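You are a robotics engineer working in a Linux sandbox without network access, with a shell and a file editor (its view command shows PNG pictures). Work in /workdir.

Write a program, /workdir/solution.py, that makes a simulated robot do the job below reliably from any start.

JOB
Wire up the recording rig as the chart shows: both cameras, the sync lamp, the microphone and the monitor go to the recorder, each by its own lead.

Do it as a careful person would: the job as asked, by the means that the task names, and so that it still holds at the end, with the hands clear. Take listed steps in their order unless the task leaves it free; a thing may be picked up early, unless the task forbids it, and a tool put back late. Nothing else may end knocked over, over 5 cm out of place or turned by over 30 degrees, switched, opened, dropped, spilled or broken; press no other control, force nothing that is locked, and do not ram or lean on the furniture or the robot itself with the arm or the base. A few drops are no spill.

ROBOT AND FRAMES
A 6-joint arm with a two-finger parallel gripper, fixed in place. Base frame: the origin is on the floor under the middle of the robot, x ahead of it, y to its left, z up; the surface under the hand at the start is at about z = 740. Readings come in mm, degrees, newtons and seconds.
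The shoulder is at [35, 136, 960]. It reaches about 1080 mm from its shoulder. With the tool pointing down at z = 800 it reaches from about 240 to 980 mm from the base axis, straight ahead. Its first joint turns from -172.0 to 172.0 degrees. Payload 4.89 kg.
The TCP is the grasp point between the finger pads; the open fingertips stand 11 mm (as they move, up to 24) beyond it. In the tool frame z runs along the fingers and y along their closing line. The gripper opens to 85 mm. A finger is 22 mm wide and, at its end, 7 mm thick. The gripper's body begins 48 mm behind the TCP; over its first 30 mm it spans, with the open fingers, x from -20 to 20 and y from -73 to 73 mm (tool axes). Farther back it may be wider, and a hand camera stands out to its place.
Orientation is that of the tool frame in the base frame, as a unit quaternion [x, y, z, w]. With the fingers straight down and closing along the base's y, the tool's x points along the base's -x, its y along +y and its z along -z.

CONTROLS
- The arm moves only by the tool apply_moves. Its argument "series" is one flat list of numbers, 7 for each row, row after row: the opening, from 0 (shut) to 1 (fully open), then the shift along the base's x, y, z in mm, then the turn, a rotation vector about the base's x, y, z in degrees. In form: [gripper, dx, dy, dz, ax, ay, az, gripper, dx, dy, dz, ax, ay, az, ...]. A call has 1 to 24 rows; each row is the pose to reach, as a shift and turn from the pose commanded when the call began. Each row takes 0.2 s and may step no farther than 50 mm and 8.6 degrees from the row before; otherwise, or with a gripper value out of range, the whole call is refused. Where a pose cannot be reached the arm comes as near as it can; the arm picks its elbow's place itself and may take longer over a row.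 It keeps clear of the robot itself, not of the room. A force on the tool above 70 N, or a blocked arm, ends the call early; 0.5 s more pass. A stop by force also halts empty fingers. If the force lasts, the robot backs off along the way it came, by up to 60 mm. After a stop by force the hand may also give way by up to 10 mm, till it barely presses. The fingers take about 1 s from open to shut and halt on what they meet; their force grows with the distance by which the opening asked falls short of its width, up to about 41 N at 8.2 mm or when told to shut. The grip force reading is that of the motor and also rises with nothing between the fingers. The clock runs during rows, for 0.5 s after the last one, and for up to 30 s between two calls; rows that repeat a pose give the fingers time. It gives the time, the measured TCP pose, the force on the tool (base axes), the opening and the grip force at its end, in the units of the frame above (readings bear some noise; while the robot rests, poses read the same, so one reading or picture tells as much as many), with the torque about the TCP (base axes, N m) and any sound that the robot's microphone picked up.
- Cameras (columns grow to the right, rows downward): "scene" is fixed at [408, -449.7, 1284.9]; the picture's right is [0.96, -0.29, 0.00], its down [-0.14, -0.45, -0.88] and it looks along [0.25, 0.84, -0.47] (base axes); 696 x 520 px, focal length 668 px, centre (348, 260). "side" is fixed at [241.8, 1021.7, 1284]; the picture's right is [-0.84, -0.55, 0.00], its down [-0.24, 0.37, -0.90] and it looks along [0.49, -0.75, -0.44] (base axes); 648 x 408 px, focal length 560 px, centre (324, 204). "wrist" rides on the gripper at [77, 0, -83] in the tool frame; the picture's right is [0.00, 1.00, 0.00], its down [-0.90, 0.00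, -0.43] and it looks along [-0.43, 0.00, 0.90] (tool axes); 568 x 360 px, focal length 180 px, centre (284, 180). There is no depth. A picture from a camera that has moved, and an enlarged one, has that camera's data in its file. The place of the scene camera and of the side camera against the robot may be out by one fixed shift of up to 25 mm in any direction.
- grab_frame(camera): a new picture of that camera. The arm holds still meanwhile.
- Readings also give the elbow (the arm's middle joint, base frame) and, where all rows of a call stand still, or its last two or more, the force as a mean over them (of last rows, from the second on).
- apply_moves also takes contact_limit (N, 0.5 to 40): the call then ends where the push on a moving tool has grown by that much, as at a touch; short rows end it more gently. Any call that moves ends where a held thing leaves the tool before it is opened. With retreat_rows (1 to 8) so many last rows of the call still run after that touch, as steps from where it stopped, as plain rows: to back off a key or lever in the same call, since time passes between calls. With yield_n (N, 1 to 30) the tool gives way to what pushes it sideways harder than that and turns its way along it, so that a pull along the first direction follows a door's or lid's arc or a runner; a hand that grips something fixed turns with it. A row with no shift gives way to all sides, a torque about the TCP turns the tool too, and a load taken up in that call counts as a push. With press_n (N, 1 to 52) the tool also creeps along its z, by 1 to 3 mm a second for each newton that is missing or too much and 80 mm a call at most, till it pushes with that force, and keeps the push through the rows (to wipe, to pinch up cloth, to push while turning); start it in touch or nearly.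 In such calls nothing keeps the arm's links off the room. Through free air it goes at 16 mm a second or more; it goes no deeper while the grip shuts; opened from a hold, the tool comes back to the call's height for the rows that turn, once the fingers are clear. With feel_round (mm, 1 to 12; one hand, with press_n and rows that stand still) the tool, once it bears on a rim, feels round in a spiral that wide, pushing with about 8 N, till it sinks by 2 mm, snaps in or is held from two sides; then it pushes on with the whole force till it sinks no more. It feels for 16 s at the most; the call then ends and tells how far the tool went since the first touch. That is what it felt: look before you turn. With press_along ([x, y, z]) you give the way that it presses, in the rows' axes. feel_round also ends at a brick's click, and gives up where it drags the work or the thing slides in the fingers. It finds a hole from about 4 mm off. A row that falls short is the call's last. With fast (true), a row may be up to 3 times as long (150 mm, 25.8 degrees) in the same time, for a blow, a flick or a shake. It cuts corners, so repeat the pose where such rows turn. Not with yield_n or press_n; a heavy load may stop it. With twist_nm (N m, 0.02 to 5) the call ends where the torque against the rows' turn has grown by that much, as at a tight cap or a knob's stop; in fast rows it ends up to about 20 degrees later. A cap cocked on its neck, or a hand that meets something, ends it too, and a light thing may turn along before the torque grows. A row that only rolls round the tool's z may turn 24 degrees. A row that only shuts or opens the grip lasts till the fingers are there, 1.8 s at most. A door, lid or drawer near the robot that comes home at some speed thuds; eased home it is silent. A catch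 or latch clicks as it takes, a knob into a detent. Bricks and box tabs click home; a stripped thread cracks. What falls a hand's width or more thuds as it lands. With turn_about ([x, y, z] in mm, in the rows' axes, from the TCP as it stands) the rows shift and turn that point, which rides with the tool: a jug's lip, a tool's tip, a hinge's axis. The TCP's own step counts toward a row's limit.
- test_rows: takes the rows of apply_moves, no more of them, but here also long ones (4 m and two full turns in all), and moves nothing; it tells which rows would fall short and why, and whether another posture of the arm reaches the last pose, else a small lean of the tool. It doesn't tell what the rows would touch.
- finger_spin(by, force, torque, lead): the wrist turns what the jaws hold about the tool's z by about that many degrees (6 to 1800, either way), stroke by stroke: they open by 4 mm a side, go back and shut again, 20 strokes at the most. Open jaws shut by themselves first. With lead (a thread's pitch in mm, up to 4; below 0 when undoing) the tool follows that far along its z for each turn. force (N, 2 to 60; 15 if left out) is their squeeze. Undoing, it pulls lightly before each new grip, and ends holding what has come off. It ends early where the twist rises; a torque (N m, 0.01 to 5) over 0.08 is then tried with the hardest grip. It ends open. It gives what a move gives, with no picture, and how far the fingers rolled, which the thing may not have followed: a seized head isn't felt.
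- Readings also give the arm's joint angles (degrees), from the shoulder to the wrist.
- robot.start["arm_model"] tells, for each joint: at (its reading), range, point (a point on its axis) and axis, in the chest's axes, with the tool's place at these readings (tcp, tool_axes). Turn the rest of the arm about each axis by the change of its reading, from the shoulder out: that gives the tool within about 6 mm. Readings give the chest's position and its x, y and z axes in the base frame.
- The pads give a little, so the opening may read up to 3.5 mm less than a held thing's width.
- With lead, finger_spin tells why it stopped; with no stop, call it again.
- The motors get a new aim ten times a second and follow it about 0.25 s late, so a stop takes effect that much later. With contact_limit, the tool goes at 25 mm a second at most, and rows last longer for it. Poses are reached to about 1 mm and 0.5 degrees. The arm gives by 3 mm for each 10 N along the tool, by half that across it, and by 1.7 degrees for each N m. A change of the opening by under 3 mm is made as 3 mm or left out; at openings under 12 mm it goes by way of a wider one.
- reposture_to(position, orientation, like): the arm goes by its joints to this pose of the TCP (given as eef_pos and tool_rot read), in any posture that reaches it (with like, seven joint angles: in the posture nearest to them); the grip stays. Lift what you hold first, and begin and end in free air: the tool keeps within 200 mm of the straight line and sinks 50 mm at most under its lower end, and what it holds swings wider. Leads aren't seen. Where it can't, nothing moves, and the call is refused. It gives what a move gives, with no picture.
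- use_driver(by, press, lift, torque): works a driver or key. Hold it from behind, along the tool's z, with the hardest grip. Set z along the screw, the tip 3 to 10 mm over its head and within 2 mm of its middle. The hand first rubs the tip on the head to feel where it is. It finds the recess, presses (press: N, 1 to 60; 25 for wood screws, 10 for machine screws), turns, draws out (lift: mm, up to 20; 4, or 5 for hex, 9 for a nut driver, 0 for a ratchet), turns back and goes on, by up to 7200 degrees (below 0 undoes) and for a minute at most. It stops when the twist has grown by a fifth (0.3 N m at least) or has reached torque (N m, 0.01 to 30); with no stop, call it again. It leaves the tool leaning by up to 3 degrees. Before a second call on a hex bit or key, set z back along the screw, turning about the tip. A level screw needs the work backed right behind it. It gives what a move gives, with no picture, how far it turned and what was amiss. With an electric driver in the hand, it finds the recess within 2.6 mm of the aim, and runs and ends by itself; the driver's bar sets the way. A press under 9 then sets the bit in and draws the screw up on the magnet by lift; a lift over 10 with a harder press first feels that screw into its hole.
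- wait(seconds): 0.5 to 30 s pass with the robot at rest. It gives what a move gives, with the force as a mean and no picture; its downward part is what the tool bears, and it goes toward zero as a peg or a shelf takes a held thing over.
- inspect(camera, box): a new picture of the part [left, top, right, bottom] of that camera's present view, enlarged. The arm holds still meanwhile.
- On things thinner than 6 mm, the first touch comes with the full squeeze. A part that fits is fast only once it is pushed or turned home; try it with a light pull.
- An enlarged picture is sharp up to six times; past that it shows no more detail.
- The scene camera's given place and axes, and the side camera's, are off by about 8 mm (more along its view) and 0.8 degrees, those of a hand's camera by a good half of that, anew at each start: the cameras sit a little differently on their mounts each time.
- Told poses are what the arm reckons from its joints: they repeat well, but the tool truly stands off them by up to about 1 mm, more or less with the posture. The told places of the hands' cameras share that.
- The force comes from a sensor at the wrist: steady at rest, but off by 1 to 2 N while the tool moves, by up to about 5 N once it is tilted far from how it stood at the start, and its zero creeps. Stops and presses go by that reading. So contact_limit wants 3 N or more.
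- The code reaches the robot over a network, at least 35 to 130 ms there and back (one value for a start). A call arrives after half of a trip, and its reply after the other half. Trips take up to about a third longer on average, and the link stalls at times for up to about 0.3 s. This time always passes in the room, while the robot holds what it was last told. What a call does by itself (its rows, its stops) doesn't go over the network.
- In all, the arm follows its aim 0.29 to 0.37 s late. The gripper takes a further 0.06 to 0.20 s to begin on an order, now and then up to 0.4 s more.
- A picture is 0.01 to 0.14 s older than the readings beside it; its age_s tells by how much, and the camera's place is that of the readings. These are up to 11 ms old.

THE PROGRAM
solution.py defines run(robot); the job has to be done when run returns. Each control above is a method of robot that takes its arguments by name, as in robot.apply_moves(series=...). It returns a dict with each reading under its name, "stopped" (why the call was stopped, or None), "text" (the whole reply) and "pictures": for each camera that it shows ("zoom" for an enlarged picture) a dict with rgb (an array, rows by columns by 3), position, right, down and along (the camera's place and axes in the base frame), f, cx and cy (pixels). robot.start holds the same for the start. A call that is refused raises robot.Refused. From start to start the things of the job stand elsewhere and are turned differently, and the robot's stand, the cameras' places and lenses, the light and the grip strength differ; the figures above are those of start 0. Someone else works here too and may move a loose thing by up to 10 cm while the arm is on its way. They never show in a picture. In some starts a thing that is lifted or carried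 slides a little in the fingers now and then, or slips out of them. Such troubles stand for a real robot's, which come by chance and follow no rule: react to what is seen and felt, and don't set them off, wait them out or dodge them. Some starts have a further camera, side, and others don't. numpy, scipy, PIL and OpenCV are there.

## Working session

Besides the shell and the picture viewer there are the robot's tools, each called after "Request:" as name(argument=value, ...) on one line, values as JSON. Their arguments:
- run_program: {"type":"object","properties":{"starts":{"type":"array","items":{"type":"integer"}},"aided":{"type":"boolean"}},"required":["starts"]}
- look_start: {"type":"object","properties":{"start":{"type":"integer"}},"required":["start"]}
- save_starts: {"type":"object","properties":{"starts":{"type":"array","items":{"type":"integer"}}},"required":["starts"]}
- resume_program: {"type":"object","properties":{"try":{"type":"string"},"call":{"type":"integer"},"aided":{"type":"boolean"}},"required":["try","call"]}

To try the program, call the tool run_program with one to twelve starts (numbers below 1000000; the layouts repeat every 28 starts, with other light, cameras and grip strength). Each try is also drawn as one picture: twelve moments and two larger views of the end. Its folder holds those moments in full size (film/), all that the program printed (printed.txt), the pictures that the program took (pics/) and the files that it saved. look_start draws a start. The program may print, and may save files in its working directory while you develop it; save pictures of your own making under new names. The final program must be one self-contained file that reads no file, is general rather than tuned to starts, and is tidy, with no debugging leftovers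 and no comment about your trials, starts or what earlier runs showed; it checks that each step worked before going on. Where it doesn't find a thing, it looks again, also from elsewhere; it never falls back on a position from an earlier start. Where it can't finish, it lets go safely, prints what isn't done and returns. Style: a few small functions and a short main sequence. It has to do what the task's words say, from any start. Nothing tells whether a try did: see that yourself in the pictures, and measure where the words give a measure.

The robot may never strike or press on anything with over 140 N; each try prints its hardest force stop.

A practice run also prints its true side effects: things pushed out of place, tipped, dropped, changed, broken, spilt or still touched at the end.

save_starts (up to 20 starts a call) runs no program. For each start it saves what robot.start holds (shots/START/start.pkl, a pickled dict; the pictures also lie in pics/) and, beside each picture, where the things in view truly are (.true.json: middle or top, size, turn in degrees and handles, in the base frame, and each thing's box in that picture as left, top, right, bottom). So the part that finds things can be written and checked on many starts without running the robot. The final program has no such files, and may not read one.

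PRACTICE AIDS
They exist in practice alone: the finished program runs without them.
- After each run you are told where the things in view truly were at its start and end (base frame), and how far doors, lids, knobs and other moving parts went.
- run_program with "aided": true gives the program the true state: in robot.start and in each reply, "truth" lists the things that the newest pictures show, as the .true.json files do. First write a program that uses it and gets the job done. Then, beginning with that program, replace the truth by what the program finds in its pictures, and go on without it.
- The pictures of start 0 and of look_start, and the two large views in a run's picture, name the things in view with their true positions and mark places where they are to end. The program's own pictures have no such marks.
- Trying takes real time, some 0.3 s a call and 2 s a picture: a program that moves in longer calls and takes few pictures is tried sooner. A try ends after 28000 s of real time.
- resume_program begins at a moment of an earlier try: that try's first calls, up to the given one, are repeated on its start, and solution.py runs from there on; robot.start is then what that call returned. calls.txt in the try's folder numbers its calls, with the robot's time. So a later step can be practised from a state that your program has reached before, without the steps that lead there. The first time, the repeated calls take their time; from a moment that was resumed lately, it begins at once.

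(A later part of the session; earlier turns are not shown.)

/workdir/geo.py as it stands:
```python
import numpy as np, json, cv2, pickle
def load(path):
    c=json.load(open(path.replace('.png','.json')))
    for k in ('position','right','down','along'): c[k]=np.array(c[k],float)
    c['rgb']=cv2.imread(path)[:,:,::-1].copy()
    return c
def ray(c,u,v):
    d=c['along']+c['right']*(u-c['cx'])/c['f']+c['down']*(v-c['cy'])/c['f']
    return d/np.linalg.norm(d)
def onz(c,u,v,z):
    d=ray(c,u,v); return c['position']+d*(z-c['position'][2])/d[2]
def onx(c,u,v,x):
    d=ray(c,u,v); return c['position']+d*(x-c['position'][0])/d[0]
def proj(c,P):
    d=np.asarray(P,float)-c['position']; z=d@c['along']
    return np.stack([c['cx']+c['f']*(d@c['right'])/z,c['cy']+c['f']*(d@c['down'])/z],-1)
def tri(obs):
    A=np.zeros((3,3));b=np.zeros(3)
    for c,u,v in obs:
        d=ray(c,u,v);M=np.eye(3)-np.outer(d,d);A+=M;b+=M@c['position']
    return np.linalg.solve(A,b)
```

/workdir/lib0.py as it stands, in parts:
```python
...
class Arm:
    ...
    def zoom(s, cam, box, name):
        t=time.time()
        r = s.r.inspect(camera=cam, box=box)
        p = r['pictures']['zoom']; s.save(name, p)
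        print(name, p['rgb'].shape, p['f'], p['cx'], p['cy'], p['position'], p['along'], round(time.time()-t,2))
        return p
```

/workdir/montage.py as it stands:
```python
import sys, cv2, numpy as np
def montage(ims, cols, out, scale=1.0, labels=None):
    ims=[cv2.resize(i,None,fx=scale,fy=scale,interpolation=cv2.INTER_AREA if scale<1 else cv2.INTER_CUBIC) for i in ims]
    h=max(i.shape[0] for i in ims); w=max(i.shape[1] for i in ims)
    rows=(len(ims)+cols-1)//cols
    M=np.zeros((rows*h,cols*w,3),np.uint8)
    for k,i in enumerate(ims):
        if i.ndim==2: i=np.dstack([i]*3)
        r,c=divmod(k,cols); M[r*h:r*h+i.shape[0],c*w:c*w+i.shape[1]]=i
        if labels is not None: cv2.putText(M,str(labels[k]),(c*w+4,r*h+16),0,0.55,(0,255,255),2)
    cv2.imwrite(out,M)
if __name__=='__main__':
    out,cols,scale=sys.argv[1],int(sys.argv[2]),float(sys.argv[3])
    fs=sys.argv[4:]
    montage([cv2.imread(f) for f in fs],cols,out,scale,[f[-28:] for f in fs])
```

Request:
run_program(starts=[0,1,4,12,13,18,23,24])

```text
start 0: the program ran to its end; ended at 6 s after 16 calls; force stops 0; side effects: none; picture: runs/005_start0/film.png
truly, at the start (base frame, mm): blue lead middle [724.0, 35.0, 743.0]; blue plug middle [727.0, 183.0, 746.0], turned -9.0 degrees; blue plug middle [767.0, 177.0, 746.0], turned -9.0 degrees; orange lead middle [552.0, 484.0, 743.0]; orange plug middle [562.0, 337.0, 746.0], turned -168.0 degrees; orange plug middle [601.0, 346.0, 746.0], turned -168.0 degrees; red lead middle [690.0, 143.0, 743.0]; red plug middle [662.0, 274.0, 746.0], turned 29.0 degrees; red plug middle [697.0, 293.0, 746.0], turned 29.0 degrees; white lead middle [657.0, 560.0, 743.0]; white plug middle [610.0, 432.0, 746.0], turned 149.0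 degrees; white plug middle [644.0, 412.0, 746.0], turned 149.0 degrees; yellow lead middle [711.0, 636.0, 743.0]; yellow plug middle [700.0, 488.0, 746.0], turned -177.0 degrees; yellow plug middle [740.0, 490.0, 746.0], turned -177.0 degrees
truly, at the end (base frame, mm): blue lead middle [724.0, 35.0, 743.0]; blue plug middle [727.0, 183.0, 746.0], turned -9.0 degrees; blue plug middle [767.0, 177.0, 746.0], turned -9.0 degrees; orange lead middle [552.0, 484.0, 743.0]; orange plug middle [562.0, 337.0, 746.0], turned -168.0 degrees; orange plug middle [601.0, 346.0, 746.0], turned -168.0 degrees; red lead middle [690.0, 143.0, 743.0]; red plug middle [662.0, 274.0, 746.0], turned 29.0 degrees; red plug middle [697.0, 293.0, 746.0], turned 29.0 degrees; white lead middle [657.0, 560.0, 743.0]; white plug middle [610.0, 432.0, 746.0], turned 149.0 degrees; white plug middle [644.0, 412.0, 746.0], turned 149.0 degrees; yellow lead middle [711.0, 636.0, 743.0]; yellow plug middle [700.0, 488.0, 746.0], turned -177.0 degrees; yellow plug middle [740.0, 490.0, 746.0], turned -177.0 degrees
move [ 600  330 1080] -> [599.6, 329.6, 1080.1] [0.1, -1.0, 0.3] 85.1 None [] 1.01
move [560 330 900] -> [559.9, 330.2, 900.5] [0.3, -0.1, 0.2] 85.1 None [] 1.11

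start 1: the program ran to its end; ended at 5 s after 16 calls; force stops 0; side effects: none; picture: runs/005_start1/film.png
truly, at the start (base frame, mm): blue lead middle [536.0, 24.0, 743.0]; blue plug middle [562.0, 170.0, 746.0], turned -18.0 degrees; blue plug middle [600.0, 158.0, 746.0], turned -18.0 degrees; orange lead middle [392.0, 516.0, 743.0]; orange plug middle [377.0, 370.0, 746.0], turned -178.0 degrees; orange plug middle [417.0, 372.0, 746.0], turned -178.0 degrees; red lead middle [531.0, 202.0, 743.0]; red plug middle [514.0, 339.0, 746.0], turned 18.0 degrees; red plug middle [552.0, 351.0, 746.0], turned 18.0 degrees; white lead middle [488.0, 629.0, 743.0]; white plug middle [459.0, 486.0, 746.0], turned 172.0 degrees; white plug middle [499.0, 483.0, 746.0], turned 175.0 degrees; yellow lead middle [565.0, 628.0, 743.0]; yellow plug middle [563.0, 482.0, 746.0], turned -178.0 degrees; yellow plug middle [603.0, 483.0, 746.0], turned -170.0 degrees
truly, at the end (base frame, mm): blue lead middle [536.0, 24.0, 743.0]; blue plug middle [562.0, 170.0, 746.0], turned -18.0 degrees; blue plug middle [600.0, 158.0, 746.0], turned -18.0 degrees; orange lead middle [392.0, 516.0, 743.0]; orange plug middle [377.0, 370.0, 746.0], turned -178.0 degrees; orange plug middle [417.0, 372.0, 746.0], turned -178.0 degrees; red lead middle [531.0, 202.0, 743.0]; red plug middle [514.0, 339.0, 746.0], turned 18.0 degrees; red plug middle [552.0, 351.0, 746.0], turned 18.0 degrees; white lead middle [488.0, 629.0, 743.0]; white plug middle [459.0, 486.0, 746.0], turned 172.0 degrees; white plug middle [499.0, 483.0, 746.0], turned 175.0 degrees; yellow lead middle [565.0, 628.0, 743.0]; yellow plug middle [563.0, 482.0, 746.0], turned -178.0 degrees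; yellow plug middle [603.0, 483.0, 746.0], turned -170.0 degrees; wiring chart middle [910.0, 294.0, 903.0], turned -90.0 degrees
move [ 600  330 1080] -> [599.9, 329.3, 1079.8] [0.3, 0.5, 0.3] 85.3 None [] 1.1
move [560 330 900] -> [560.2, 330.2, 900.1] [0.0, -0.6, 0.3] 85.3 None [] 1.07

start 4: the program ran to its end; ended at 6 s after 16 calls; force stops 0; side effects: none; picture: runs/005_start4/film.png
truly, at the start (base frame, mm): blue lead middle [584.0, 96.0, 743.0]; blue plug middle [547.0, 240.0, 746.0], turned 7.0 degrees; blue plug middle [586.0, 245.0, 746.0], turned 7.0 degrees; orange lead middle [447.0, 488.0, 743.0]; orange plug middle [429.0, 356.0, 746.0], turned 158.0 degrees; orange plug middle [467.0, 341.0, 746.0], turned 158.0 degrees; red lead middle [513.0, 230.0, 743.0]; red plug middle [563.0, 360.0, 746.0], turned -14.0 degrees; red plug middle [602.0, 351.0, 746.0], turned -14.0 degrees; white lead middle [412.0, 574.0, 743.0]; white plug middle [408.0, 427.0, 746.0], turned -174.0 degrees; white plug middle [448.0, 432.0, 746.0], turned -174.0 degrees; yellow lead middle [613.0, 579.0, 743.0]; yellow plug middle [551.0, 457.0, 746.0], turned 142.0 degrees; yellow plug middle [582.0, 432.0, 746.0], turned 142.0 degrees
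truly, at the end (base frame, mm): blue lead middle [584.0, 96.0, 743.0]; blue plug middle [547.0, 240.0, 746.0], turned 7.0 degrees; blue plug middle [586.0, 245.0, 746.0], turned 7.0 degrees; orange lead middle [447.0, 488.0, 743.0]; orange plug middle [429.0, 356.0, 746.0], turned 158.0 degrees; orange plug middle [467.0, 341.0, 746.0], turned 158.0 degrees; red lead middle [513.0, 230.0, 743.0]; red plug middle [563.0, 360.0, 746.0], turned -14.0 degrees; red plug middle [602.0, 351.0, 746.0], turned -14.0 degrees; white lead middle [412.0, 574.0, 743.0]; white plug middle [408.0, 427.0, 746.0], turned -174.0 degrees; white plug middle [448.0, 432.0, 746.0], turned -174.0 degrees; yellow lead middle [613.0, 579.0, 743.0]; yellow plug middle [551.0, 457.0, 746.0], turned 142.0 degrees; yellow plug middle [582.0, 432.0, 746.0], turned 142.0 degrees; wiring chart middle [885.0, 394.0, 903.0], turned -89.0 degrees
move [ 600  330 1080] -> [599.7, 330.5, 1079.9] [-0.3, -0.2, 0.0] 85.0 None [] 1.08
move [560 330 900] -> [560.1, 330.2, 900.2] [0.2, -0.6, 0.0] 85.0 None [] 1.07

start 12: the program ran to its end; ended at 7 s after 16 calls; force stops 0; side effects: none; picture: runs/005_start12/film.png
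truly, at the start (base frame, mm): blue lead middle [698.0, 10.0, 743.0]; blue plug middle [684.0, 158.0, 746.0], turned -2.0 degrees; blue plug middle [724.0, 156.0, 746.0], turned -2.0 degrees; orange lead middle [441.0, 491.0, 737.0]; orange plug middle [470.0, 348.0, 746.0], turned -160.0 degrees; orange plug middle [507.0, 362.0, 746.0], turned -160.0 degrees; red lead middle [622.0, 194.0, 743.0]; red plug middle [588.0, 339.0, 746.0], turned 5.0 degrees; red plug middle [628.0, 343.0, 746.0], turned 5.0 degrees; white lead middle [622.0, 615.0, 743.0]; white plug middle [557.0, 484.0, 746.0], turned 162.0 degrees; white plug middle [595.0, 471.0, 746.0], turned 162.0 degrees; yellow lead middle [721.0, 585.0, 771.0]; yellow plug middle [654.0, 470.0, 746.0], turned 157.0 degrees; yellow plug middle [691.0, 454.0, 746.0], turned 157.0 degrees
truly, at the end (base frame, mm): blue lead middle [698.0, 10.0, 743.0]; blue plug middle [684.0, 158.0, 746.0], turned -2.0 degrees; blue plug middle [724.0, 156.0, 746.0], turned -2.0 degrees; orange lead middle [441.0, 491.0, 737.0]; orange plug middle [470.0, 348.0, 746.0], turned -160.0 degrees; orange plug middle [507.0, 362.0, 746.0], turned -160.0 degrees; red lead middle [622.0, 194.0, 743.0]; red plug middle [588.0, 339.0, 746.0], turned 5.0 degrees; red plug middle [628.0, 343.0, 746.0], turned 5.0 degrees; white lead middle [622.0, 615.0, 743.0]; white plug middle [557.0, 484.0, 746.0], turned 162.0 degrees; white plug middle [595.0, 471.0, 746.0], turned 162.0 degrees; yellow lead middle [721.0, 585.0, 771.0]; yellow plug middle [654.0, 470.0, 746.0], turned 157.0 degrees; yellow plug middle [691.0, 454.0, 746.0], turned 157.0 degrees; wiring chart middle [997.0, 309.0, 903.0], turned -89.0 degrees
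move [ 600  330 1080] -> [599.8, 330.1, 1079.4] [1.2, 0.4, 0.3] 85.0 None [] 1.37
move [560 330 900] -> [559.9, 330.0, 900.1] [-0.6, -0.2, -0.1] 85.0 None [] 0.96

start 13: the program ran to its end; ended at 6 s after 16 calls; force stops 0; side effects: none; picture: runs/005_start13/film.png
truly, at the start (base frame, mm): blue lead middle [538.0, 166.0, 743.0]; blue plug middle [540.0, 314.0, 746.0], turned -8.0 degrees; blue plug middle [580.0, 308.0, 746.0], turned -8.0 degrees; orange lead middle [333.0, 658.0, 727.0]; orange plug middle [364.0, 518.0, 746.0], turned -155.0 degrees; orange plug middle [401.0, 534.0, 746.0], turned -156.0 degrees; red lead middle [428.0, 200.0, 743.0]; red plug middle [424.0, 349.0, 746.0], turned -6.0 degrees; red plug middle [464.0, 344.0, 746.0], turned -6.0 degrees; white lead middle [574.0, 532.0, 743.0]; white plug middle [547.0, 388.0, 746.0], turned 178.0 degrees; white plug middle [587.0, 387.0, 746.0], turned 177.0 degrees; yellow lead middle [574.0, 676.0, 743.0]; yellow plug middle [520.0, 531.0, 746.0], turned 169.0 degrees; yellow plug middle [565.0, 534.0, 746.0], turned 162.0 degrees
truly, at the end (base frame, mm): blue lead middle [538.0, 166.0, 743.0]; blue plug middle [540.0, 314.0, 746.0], turned -8.0 degrees; blue plug middle [580.0, 308.0, 746.0], turned -8.0 degrees; orange lead middle [333.0, 658.0, 727.0]; orange plug middle [364.0, 518.0, 746.0], turned -155.0 degrees; orange plug middle [401.0, 534.0, 746.0], turned -156.0 degrees; red lead middle [428.0, 200.0, 743.0]; red plug middle [424.0, 349.0, 746.0], turned -6.0 degrees; red plug middle [464.0, 344.0, 746.0], turned -6.0 degrees; white lead middle [574.0, 532.0, 743.0]; white plug middle [547.0, 388.0, 746.0], turned 178.0 degrees;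 white plug middle [587.0, 387.0, 746.0], turned 177.0 degrees; yellow lead middle [574.0, 676.0, 743.0]; yellow plug middle [520.0, 531.0, 746.0], turned 169.0 degrees; yellow plug middle [565.0, 534.0, 746.0], turned 162.0 degrees; wiring chart middle [891.0, 353.0, 903.0], turned -89.0 degrees
move [ 600  330 1080] -> [599.8, 330.0, 1079.8] [0.4, -0.1, -0.6] 85.1 None [] 1.31
move [560 330 900] -> [559.9, 329.7, 900.3] [-1.4, 0.7, 0.6] 85.1 None [] 1.16

start 18: the program ran to its end; ended at 6 s after 16 calls; force stops 0; side effects: none; picture: runs/005_start18/film.png
truly, at the start (base frame, mm): blue lead middle [648.0, 190.0, 743.0]; blue plug middle [632.0, 335.0, 746.0], turned 3.0 degrees; blue plug middle [678.0, 338.0, 746.0], turned -4.0 degrees; orange lead middle [514.0, 579.0, 743.0]; orange plug middle [472.0, 432.0, 746.0], turned 168.0 degrees; orange plug middle [516.0, 440.0, 746.0], turned 170.0 degrees; red lead middle [639.0, 277.0, 744.0]; red plug middle [599.0, 424.0, 746.0], turned 14.0 degrees; red plug middle [634.0, 421.0, 746.0], turned 10.0 degrees; white lead middle [490.0, 707.0, 745.0]; white plug middle [516.0, 561.0, 747.0], turned -169.0 degrees; white plug middle [555.0, 578.0, 747.0], turned -160.0 degrees; yellow lead middle [558.0, 671.0, 744.0]; yellow plug middle [603.0, 538.0, 746.0], turned -150.0 degrees; yellow plug middle [642.0, 541.0, 746.0], turned -155.0 degrees
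truly, at the end (base frame, mm): blue lead middle [648.0, 190.0, 743.0]; blue plug middle [632.0, 335.0, 746.0], turned 3.0 degrees; blue plug middle [678.0, 338.0, 746.0], turned -4.0 degrees; orange lead middle [514.0, 579.0, 743.0]; orange plug middle [472.0, 432.0, 746.0], turned 168.0 degrees; orange plug middle [516.0, 440.0, 746.0], turned 170.0 degrees; red lead middle [639.0, 277.0, 744.0]; red plug middle [599.0, 424.0, 746.0], turned 14.0 degrees; red plug middle [634.0, 421.0, 746.0], turned 10.0 degrees; white lead middle [490.0, 707.0, 745.0]; white plug middle [516.0, 561.0, 747.0], turned -169.0 degrees; white plug middle [555.0, 578.0, 747.0], turned -160.0 degrees; yellow lead middle [558.0, 671.0, 744.0]; yellow plug middle [603.0, 538.0, 746.0], turned -150.0 degrees; yellow plug middle [642.0, 541.0, 746.0], turned -155.0 degrees; wiring chart middle [937.0, 363.0, 903.0], turned -90.0 degrees
move [ 600  330 1080] -> [599.4, 330.0, 1080.1] [0.0, -0.2, 0.1] 85.1 None [] 1.17
move [560 330 900] -> [560.1, 329.8, 900.3] [-0.1, -0.8, 2.1] 85.1 None [] 0.9

start 23: the program ran to its end; ended at 7 s after 16 calls; force stops 0; side effects: none; picture: runs/005_start23/film.png
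truly, at the start (base frame, mm): blue lead middle [672.0, 16.0, 743.0]; blue plug middle [713.0, 158.0, 746.0], turned -24.0 degrees; blue plug middle [750.0, 142.0, 746.0], turned -24.0 degrees; orange lead middle [713.0, 392.0, 743.0]; orange plug middle [638.0, 266.0, 746.0], turned 157.0 degrees; orange plug middle [675.0, 250.0, 746.0], turned 157.0 degrees; red lead middle [714.0, 110.0, 746.0]; red plug middle [724.0, 257.0, 746.0], turned -12.0 degrees; red plug middle [763.0, 248.0, 746.0], turned -12.0 degrees; white lead middle [607.0, 557.0, 743.0]; white plug middle [610.0, 410.0, 746.0], turned -171.0 degrees; white plug middle [649.0, 417.0, 746.0], turned -171.0 degrees; yellow lead middle [817.0, 546.0, 767.0]; yellow plug middle [701.0, 468.0, 746.0], turned 142.0 degrees; yellow plug middle [733.0, 444.0, 746.0], turned 142.0 degrees
truly, at the end (base frame, mm): blue lead middle [672.0, 16.0, 743.0]; blue plug middle [713.0, 158.0, 746.0], turned -24.0 degrees; blue plug middle [750.0, 142.0, 746.0], turned -24.0 degrees; orange lead middle [713.0, 392.0, 743.0]; orange plug middle [638.0, 266.0, 746.0], turned 157.0 degrees; orange plug middle [675.0, 250.0, 746.0], turned 157.0 degrees; red lead middle [714.0, 110.0, 746.0]; red plug middle [724.0, 257.0, 746.0], turned -12.0 degrees; red plug middle [763.0, 248.0, 746.0], turned -12.0 degrees; white lead middle [607.0, 557.0, 743.0]; white plug middle [610.0, 410.0, 746.0], turned -171.0 degrees; white plug middle [649.0, 417.0, 746.0], turned -171.0 degrees; yellow lead middle [817.0, 546.0, 767.0]; yellow plug middle [701.0, 468.0, 746.0], turned 142.0 degrees; yellow plug middle [733.0, 444.0, 746.0], turned 142.0 degrees
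move [ 600  330 1080] -> [599.5, 330.3, 1080.0] [-0.2, -0.4, 1.1] 85.2 None [] 1.5
move [560 330 900] -> [559.6, 330.2, 900.3] [1.6, -0.5, 0.1] 85.2 None [] 1.06

start 24: the program ran to its end; ended at 6 s after 16 calls; force stops 0; side effects: none; picture: runs/005_start24/film.png
truly, at the start (base frame, mm): blue lead middle [606.0, -20.0, 743.0]; blue plug middle [581.0, 122.0, 746.0], turned 11.0 degrees; blue plug middle [621.0, 129.0, 746.0], turned 11.0 degrees; orange lead middle [437.0, 424.0, 743.0]; orange plug middle [494.0, 288.0, 746.0], turned -154.0 degrees; orange plug middle [527.0, 311.0, 746.0], turned -150.0 degrees; red lead middle [418.0, 22.0, 743.0]; red plug middle [452.0, 167.0, 746.0], turned -21.0 degrees; red plug middle [490.0, 153.0, 746.0], turned -21.0 degrees; white lead middle [394.0, 462.0, 745.0]; white plug middle [396.0, 322.0, 746.0], turned -167.0 degrees; white plug middle [423.0, 314.0, 746.0], turned -175.0 degrees; yellow lead middle [576.0, 556.0, 743.0]; yellow plug middle [537.0, 413.0, 746.0], turned 173.0 degrees; yellow plug middle [577.0, 408.0, 746.0], turned 173.0 degrees
truly, at the end (base frame, mm): blue lead middle [606.0, -20.0, 743.0]; blue plug middle [581.0, 122.0, 746.0], turned 11.0 degrees; blue plug middle [621.0, 129.0, 746.0], turned 11.0 degrees; orange lead middle [437.0, 424.0, 743.0]; orange plug middle [494.0, 288.0, 746.0], turned -154.0 degrees; orange plug middle [527.0, 311.0, 746.0], turned -150.0 degrees; red lead middle [418.0, 22.0, 743.0]; red plug middle [452.0, 167.0, 746.0], turned -21.0 degrees; red plug middle [490.0, 153.0, 746.0], turned -21.0 degrees; white lead middle [394.0, 462.0, 745.0]; white plug middle [396.0, 322.0, 746.0], turned -167.0 degrees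; white plug middle [423.0, 314.0, 746.0], turned -175.0 degrees; yellow lead middle [576.0, 556.0, 743.0]; yellow plug middle [537.0, 413.0, 746.0], turned 173.0 degrees; yellow plug middle [577.0, 408.0, 746.0], turned 173.0 degrees; wiring chart middle [896.0, 278.0, 903.0], turned -95.0 degrees
move [ 600  330 1080] -> [600.0, 330.1, 1079.9] [-0.3, 0.4, -0.2] 85.2 None [] 1.24
move [560 330 900] -> [560.3, 330.2, 900.4] [0.2, -1.8, -0.5] 85.2 None [] 1.01
```

```bash
cd /workdir; cat >> geo.py <<'E'
def rectify(pics, origin, ex, ey, size):
    """plane image: pixel (i,j) <-> origin + j*ex + i*ey"""
    H,W=size; out=np.zeros((H,W,3),np.uint8)
    jj,ii=np.meshgrid(np.arange(W),np.arange(H))
    P=np.array(origin,float)+jj[...,None]*np.array(ex,float)+ii[...,None]*np.array(ey,float)
    for c in pics:
        uv=(proj(c,P)-0.5).astype(np.float32); h,w=c['rgb'].shape[:2]
        ok=(uv[...,0]>-0.6)&(uv[...,0]<w-0.4)&(uv[...,1]>-0.6)&(uv[...,1]<h-0.4)&((P-c['position'])@c['along']>0)
        im=cv2.remap(c['rgb'],uv[...,0],uv[...,1],cv2.INTER_LINEAR,borderMode=cv2.BORDER_REPLICATE)
        out[ok]=im[ok]
    return out
def save(name,rgb): cv2.imwrite(name,np.ascontiguousarray(rgb[:,:,::-1]) if rgb.ndim==3 else rgb)
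E
python3 -c "
from geo import *
from montage import montage
import glob
ims=[]
S=[0,1,4,12,13,18,23,24]
for s in S:
    fs=sorted(glob.glob(f'runs/005_start{s}/pics/*zoom.png'))
    im=rectify([load(f) for f in fs[:6]],[900,850,740],[0,-1.15,0],[-1.15,0,0],(500,940))
    ims.append(im[:,:,::-1])
montage(ims,2,'v/a.png',1,S)
"
```

```text
(no output)
```

View /workdir/v/a.png

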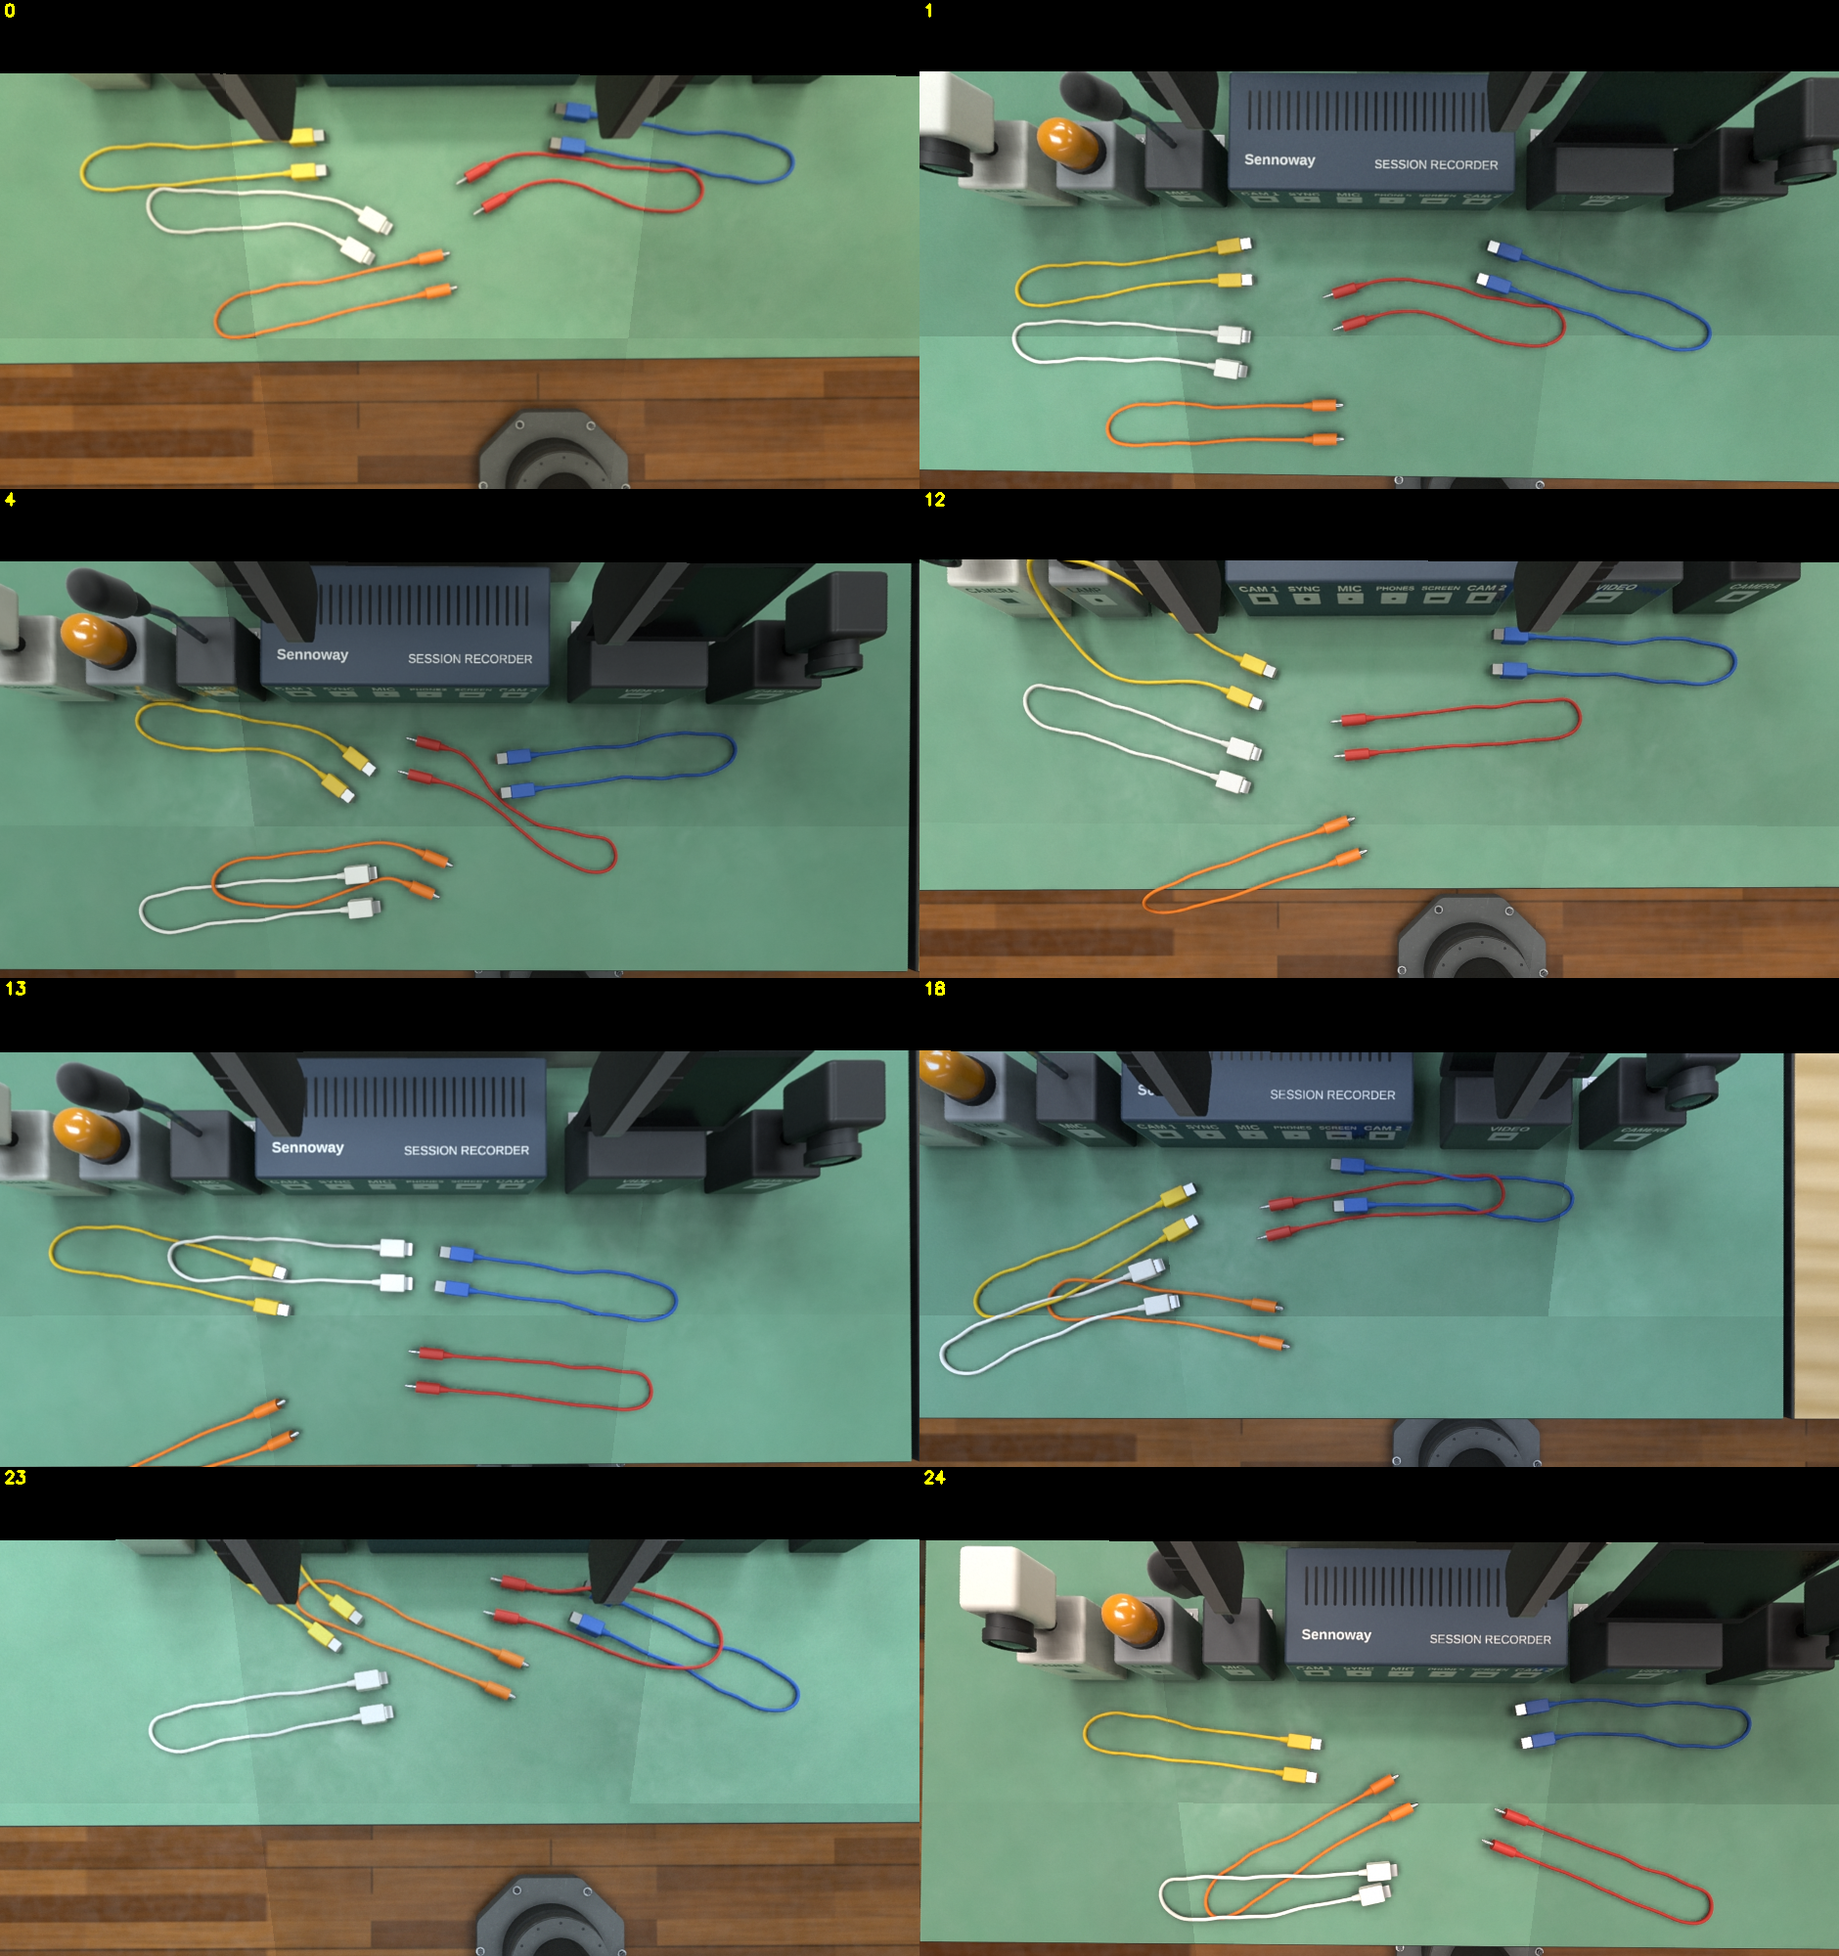

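```bash
cd /workdir; python3 -c "
from geo import *
from montage import montage
import glob
ims=[]
S=[0,12,23]
for s,x in zip(S,[797,753,797]):
    fs=sorted(glob.glob(f'runs/005_start{s}/pics/*zoom.png'))
    im=rectify([load(f) for f in fs[6:]],[x,800,900],[0,-0.5,0],[0,0,-0.5],(360,1900)).copy()
    for z in range(740,900,20): 
        im[int((900-z)*2),::8]=(255,255,0); cv2.putText(im,str(z),(0,int((900-z)*2)),0,0.4,(255,255,0))
    for y in range(-100,800,50): 
        im[::8,int((800-y)*2)]=(255,255,0); cv2.putText(im,str(y),(int((800-y)*2),355),0,0.4,(255,255,0))
    ims.append(im[:,:,::-1])
montage(ims,1,'v/a.png',1,S)
"
```

```text
(no output)
```

View /workdir/v/a.png

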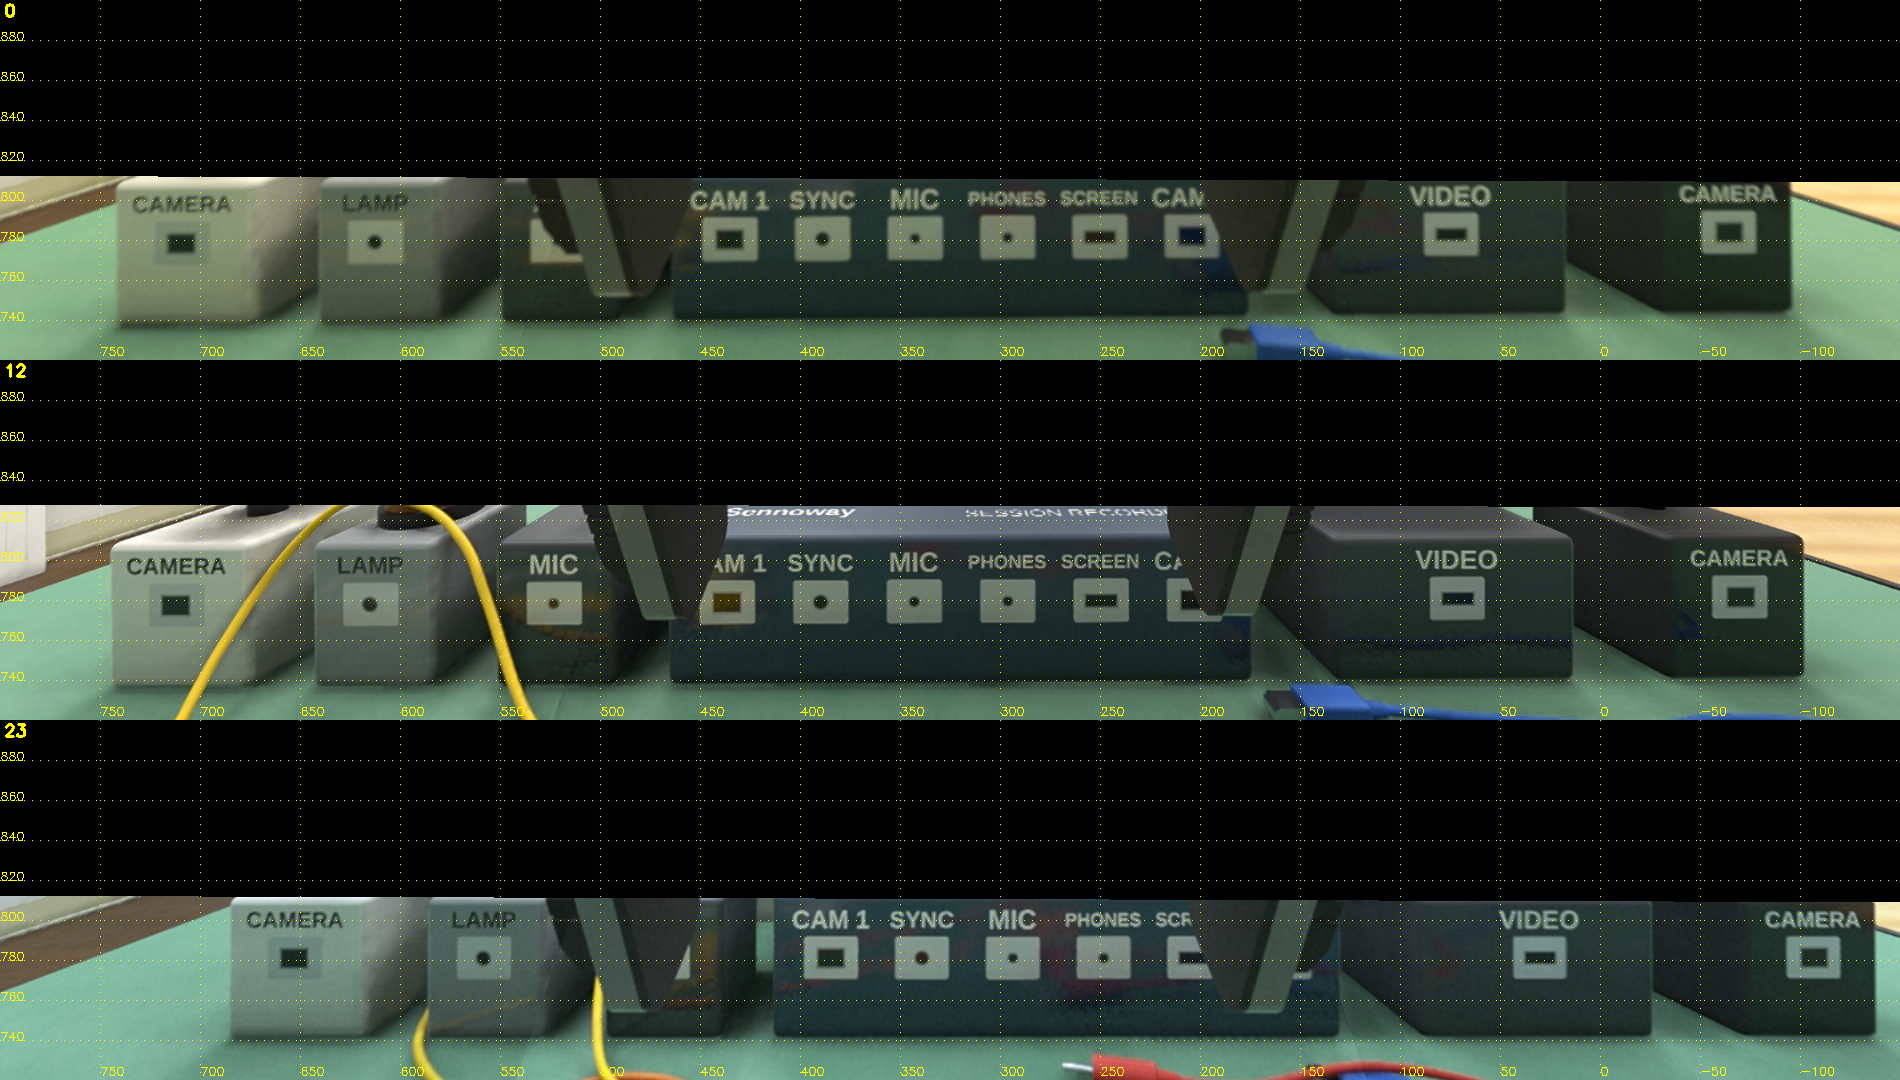

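```bash
cd /workdir
cat > base.py <<'E'
import numpy as np
import cv2
from scipy.optimize import least_squares
from scipy.spatial.transform import Rotation as Rot

TABLE = 740.0
UP = np.array([0.0, 0.0, 1.0])
SOCKET_HEIGHT = 40.0
PLATE = (28.0, 22.0)
HOLES = {'usb': (13.4, 9.4), 'hdmi': (15.4, 5.6), 'barrel': (6.6,), 'jack': (4.8,)}
SOCKETS = {'white camera': (387.5, 'usb'), 'sync lamp': (291, 'barrel'), 'microphone': (201, 'jack'),
           'CAM 1': (115, 'usb'), 'SYNC': (69, 'barrel'), 'MIC': (23, 'jack'), 'PHONES': (-23, 'jack'),
           'SCREEN': (-69, 'hdmi'), 'CAM 2': (-115, 'usb'), 'monitor': (-244, 'hdmi'), 'black camera': (-382.5, 'usb')}
RECORDER = ['CAM 1', 'SYNC', 'MIC', 'PHONES', 'SCREEN', 'CAM 2']


def level(heading):
    a = np.radians(heading)
    return np.array([np.cos(a), np.sin(a), 0.0])


def attitude(heading, lean, roll=0.0):
    return Rot.from_euler('ZXY', [heading, roll, 180 - lean], degrees=True)


class View:
    def __init__(self, picture, mount=np.zeros(6)):
        self.rgb = np.asarray(picture['rgb'])
        self.f, self.centre = picture['f'], np.array([picture['cx'], picture['cy']])
        self.told = np.array(picture['position'], float), Rot.from_matrix(
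            np.column_stack([picture['right'], picture['down'], picture['along']]))
        self.correct(mount)

    def correct(self, mount):
        place, turn = self.told
        self.place = place + turn.apply(mount[:3])
        self.axes = (turn * Rot.from_rotvec(mount[3:6], degrees=True)).as_matrix()
        return self

    def pixel(self, points):
        d = (np.asarray(points) - self.place) @ self.axes
        return self.centre + self.f * d[..., :2] / np.maximum(d[..., 2:], 1e-3)

    def sample(self, points, image=None):
        uv = np.clip(self.pixel(points) - 0.5, -1e4, 1e4).astype(np.float32)
        return cv2.remap(self.rgb if image is None else image, uv[..., 0], uv[..., 1], cv2.INTER_LINEAR)


def grid(middle, right, up, width, height, step):
    a = np.arange(-round(width / 2 / step), round(width / 2 / step) + 1) * step
    b = np.arange(-round(height / 2 / step), round(height / 2 / step) + 1) * step
    return middle + a[None, :, None] * right - b[:, None, None] * up


def plate_picture(kind, width, height, step):
    p = np.abs(grid(np.zeros(3), level(0), UP, width, height, step))
    a, b = p[..., 0], p[..., 2]
    hole = HOLES[kind]
    outside = np.hypot(a, b) - hole[0] / 2 if len(hole) == 1 else np.maximum(a - hole[0] / 2, b - hole[1] / 2)
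    inside = np.minimum(PLATE[0] / 2 - a, PLATE[1] / 2 - b)
    return np.clip(np.minimum(outside, inside) / step + 0.5, 0, 1).astype(np.float32)


def find_recorder(view):
    grey = cv2.GaussianBlur(np.log(view.rgb.mean(2).astype(np.float32) + 20), (0, 0), 0.8)
    model = np.hstack([plate_picture(SOCKETS[n][1], 44, 32, 2) for n in RECORDER])
    best = (-1, None, None)
    for heading in np.arange(-16, 16.1, 1.5):
        ahead, right = level(heading), level(heading - 90)
        for distance in np.arange(120, 640, 4):
            middle = np.append(view.place[:2], TABLE + SOCKET_HEIGHT) + distance * ahead
            fit = cv2.matchTemplate(view.sample(grid(middle, right, UP, 900, 32, 2), grey), model, cv2.TM_CCOEFF_NORMED)[0]
            k = int(fit.argmax())
            if fit[k] > best[0]:
                best = (float(fit[k]), middle + right * (2 * k + model.shape[1] - 1 - 450), heading)
    return best


def find_hole(view, guess, heading, kind, reach, step=0.2):
    right = level(heading - 90)
    model = plate_picture(kind, 25, 19, step)
    patch = view.sample(grid(guess, right, UP, 25 + 2 * reach, 19 + 2 * reach, step), view.rgb.mean(2).astype(np.float32))
    fit = cv2.matchTemplate(patch, model, cv2.TM_CCOEFF_NORMED)
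    i, j = np.unravel_index(fit.argmax(), fit.shape)
    if fit[i, j] < 0.7 or not (0 < i < fit.shape[0] - 1 and 0 < j < fit.shape[1] - 1):
        return None
    fine = [(a - c) / (2 * (a - 2 * b + c) - 1e-9) for a, b, c in (fit[i, j - 1:j + 2], fit[i - 1:i + 2, j])]
    return view.pixel(guess + step * ((j + fine[0] - (fit.shape[1] - 1) / 2) * right - (i + fine[1] - (fit.shape[0] - 1) / 2) * UP))
E
python3 -c "
from base import *
import geo,glob,time
for s in [0,1,4,12,13,18,23,24]:
    fs=sorted(glob.glob(f'runs/005_start{s}/pics/*.png'))
    f=[f for f in fs if 'wrist' in f][-1]
    t=time.time(); print(s,find_recorder(View(geo.load(f))),time.time()-t)
"
```

```text
0 (0.8273062705993652, array([798.1003465 , 319.60242321, 780.        ]), np.float64(0.5)) 4.100154638290405
1 (0.8092082142829895, array([656.482277  , 321.81028024, 780.        ]), np.float64(-1.0)) 4.0777881145477295
4 (0.8064865469932556, array([647.85140132, 367.04319808, 780.        ]), np.float64(-1.0)) 4.120375633239746
12 (0.8555446267127991, array([752.20217419, 319.88354951, 780.        ]), np.float64(0.5)) 4.185657501220703
13 (0.8083145022392273, array([643.66995972, 369.03917983, 780.        ]), np.float64(0.5)) 3.9973254203796387
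18 (0.8409972190856934, array([701.69644219, 422.8607158 , 780.        ]), np.float64(0.5)) 3.9843590259552
23 (0.7080135941505432, array([798.92262959, 271.00444434, 780.        ]), np.float64(-1.0)) 4.18099570274353
24 (0.6344932913780212, array([650.14246096, 268.07789366, 780.        ]), np.float64(0.5)) 4.383175611495972
```

```bash
cd /workdir; cat > arm.py <<'E'


CAMERA = np.array([77.0, 0.0, -83.0])
CAMERA_LOOK = np.array([-0.43, 0.0, 0.903])


class Hand:
    def __init__(self, robot):
        self.robot, self.reply, self.opening = robot, robot.start, 85.0
        self.mount = np.zeros(6)
        self.aim = self.place, self.turn

    place = property(lambda self: np.array(self.reply['eef_pos'], float))
    turn = property(lambda self: Rot.from_quat(self.reply['tool_rot']))
    width = property(lambda self: self.reply['grip_width'])
    force = property(lambda self: np.array(self.reply.get('mean force') or self.reply['force'], float))

    def rows(self, place, turn, step, hold):
        shift, spin = place - self.aim[0], (turn * self.aim[1].inv()).as_rotvec(degrees=True)
        n = max(1, int(np.ceil(max(np.linalg.norm(shift) / step, np.linalg.norm(spin) / 8))))
        return [float(v) for k in [*range(1, n + 1)] + [n] * hold
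                for v in (self.opening / 85, *(shift * k / n), *(spin * k / n))]

    def move(self, place=None, turn=None, opening=None, step=45.0, hold=0, **options):
        place = self.aim[0] if place is None else np.array(place, float)
        turn = self.aim[1] if turn is None else turn
        self.opening = self.opening if opening is None else opening
        self.reply = self.robot.apply_moves(series=self.rows(place, turn, step, hold), **options)
        self.aim = (self.place, self.turn) if self.reply['stopped'] or 'press_n' in options else (place, turn)
        log('move', place.round(1), '->', self.place, 'F', self.reply['force'], 'w', self.width, self.reply['stopped'] or '')
        return not self.reply['stopped']

    def look(self, target=None, zoom=1.0):
        view = View(self.robot.grab_frame(camera='wrist')['pictures']['wrist'], self.mount)
        if zoom == 1:
            return view
        size = np.array(view.rgb.shape[1::-1])
        half = size / zoom / 2
        middle = np.clip(view.pixel(target), half, size - half)
        box = [float(v) for v in (*(middle - half), *(middle + half))]
        return View(self.robot.inspect(camera='wrist', box=box)['pictures']['zoom'], self.mount)

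    def face(self, target, turn, distance):
        self.move(target - turn.apply(CAMERA + distance * CAMERA_LOOK), turn, hold=1)

def log(*a): print(*a)
E
cat base.py arm.py > solution.py; cat >> solution.py <<'E'

import pickle
def run(robot):
    h = Hand(robot); D = {}
    h.move([450, 330, 1020], attitude(0, 25), hold=1)
    v = h.look(np.array([720, 330, 780]), 2)
    score, mid, head = find_recorder(v); print(score, mid, head)
    D['rig'] = mid, head; D['views'] = []
    for hd, lean, roll, dist in [(0, 20, 0, 330), (-30, 20, 0, 220), (30, 20, 0, 220), (0, 40, 0, 220), (0, 5, 0, 220), (0, 20, 20, 220), (0, 20, -20, 220)]:
        h.face(mid, attitude(head + hd, lean, roll), dist)
        D['views'].append((h.look(mid, 2), h.reply['eef_pos'], h.reply['tool_rot']))
    D['fingers'] = []
    h.move(mid + [-120, -300, 60], attitude(head + 180, 0) * Rot.from_euler('z', 0) if False else attitude(head, -10), hold=1)
    h.move(mid + [-240, -300, 60], attitude(head, -10), hold=1)
    for o in (85, 50, 20, 0):
        h.move(opening=o, hold=2)
        D['fingers'].append((h.look(h.place, 3), h.reply['eef_pos'], h.reply['tool_rot'], h.width))
    h.move(opening=85)
    h.move(mid + [-200, -300, 260], attitude(head, 0), hold=1)
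    D['top'] = []
    for lat in (-382, -244, 201, 387):
        for back in (0, 150):
            t = attitude(head, -25)
            h.move(mid + level(head + 90) * lat - level(head) * back + [0, 0, 380] - t.apply(CAMERA), t, hold=1)
            D['top'].append(h.look(mid + level(head + 90) * lat + [0, 0, 100], 3))
    h.move(mid + [-200, 0, 260], attitude(head, 0), hold=1)
    h.move(mid + [-200, 0, 60], attitude(head, 0), opening=25, hold=1)
    for cam in ('scene', 'side'):
        c = View(robot.grab_frame(camera=cam)['pictures'][cam]); u, w = c.pixel(h.place + [0, 0, 70]); H, W = c.rgb.shape[:2]
        robot.inspect(camera=cam, box=[u - W / 6, w - H / 5, u + W / 6, w + H / 5])
    pickle.dump([{k: ([vars(x) if isinstance(x, View) else (vars(x[0]), *x[1:]) for x in v] if k != 'rig' else v)} for k, v in D.items()], open('D.pkl', 'wb'))
E
```

```text
(no output)
```

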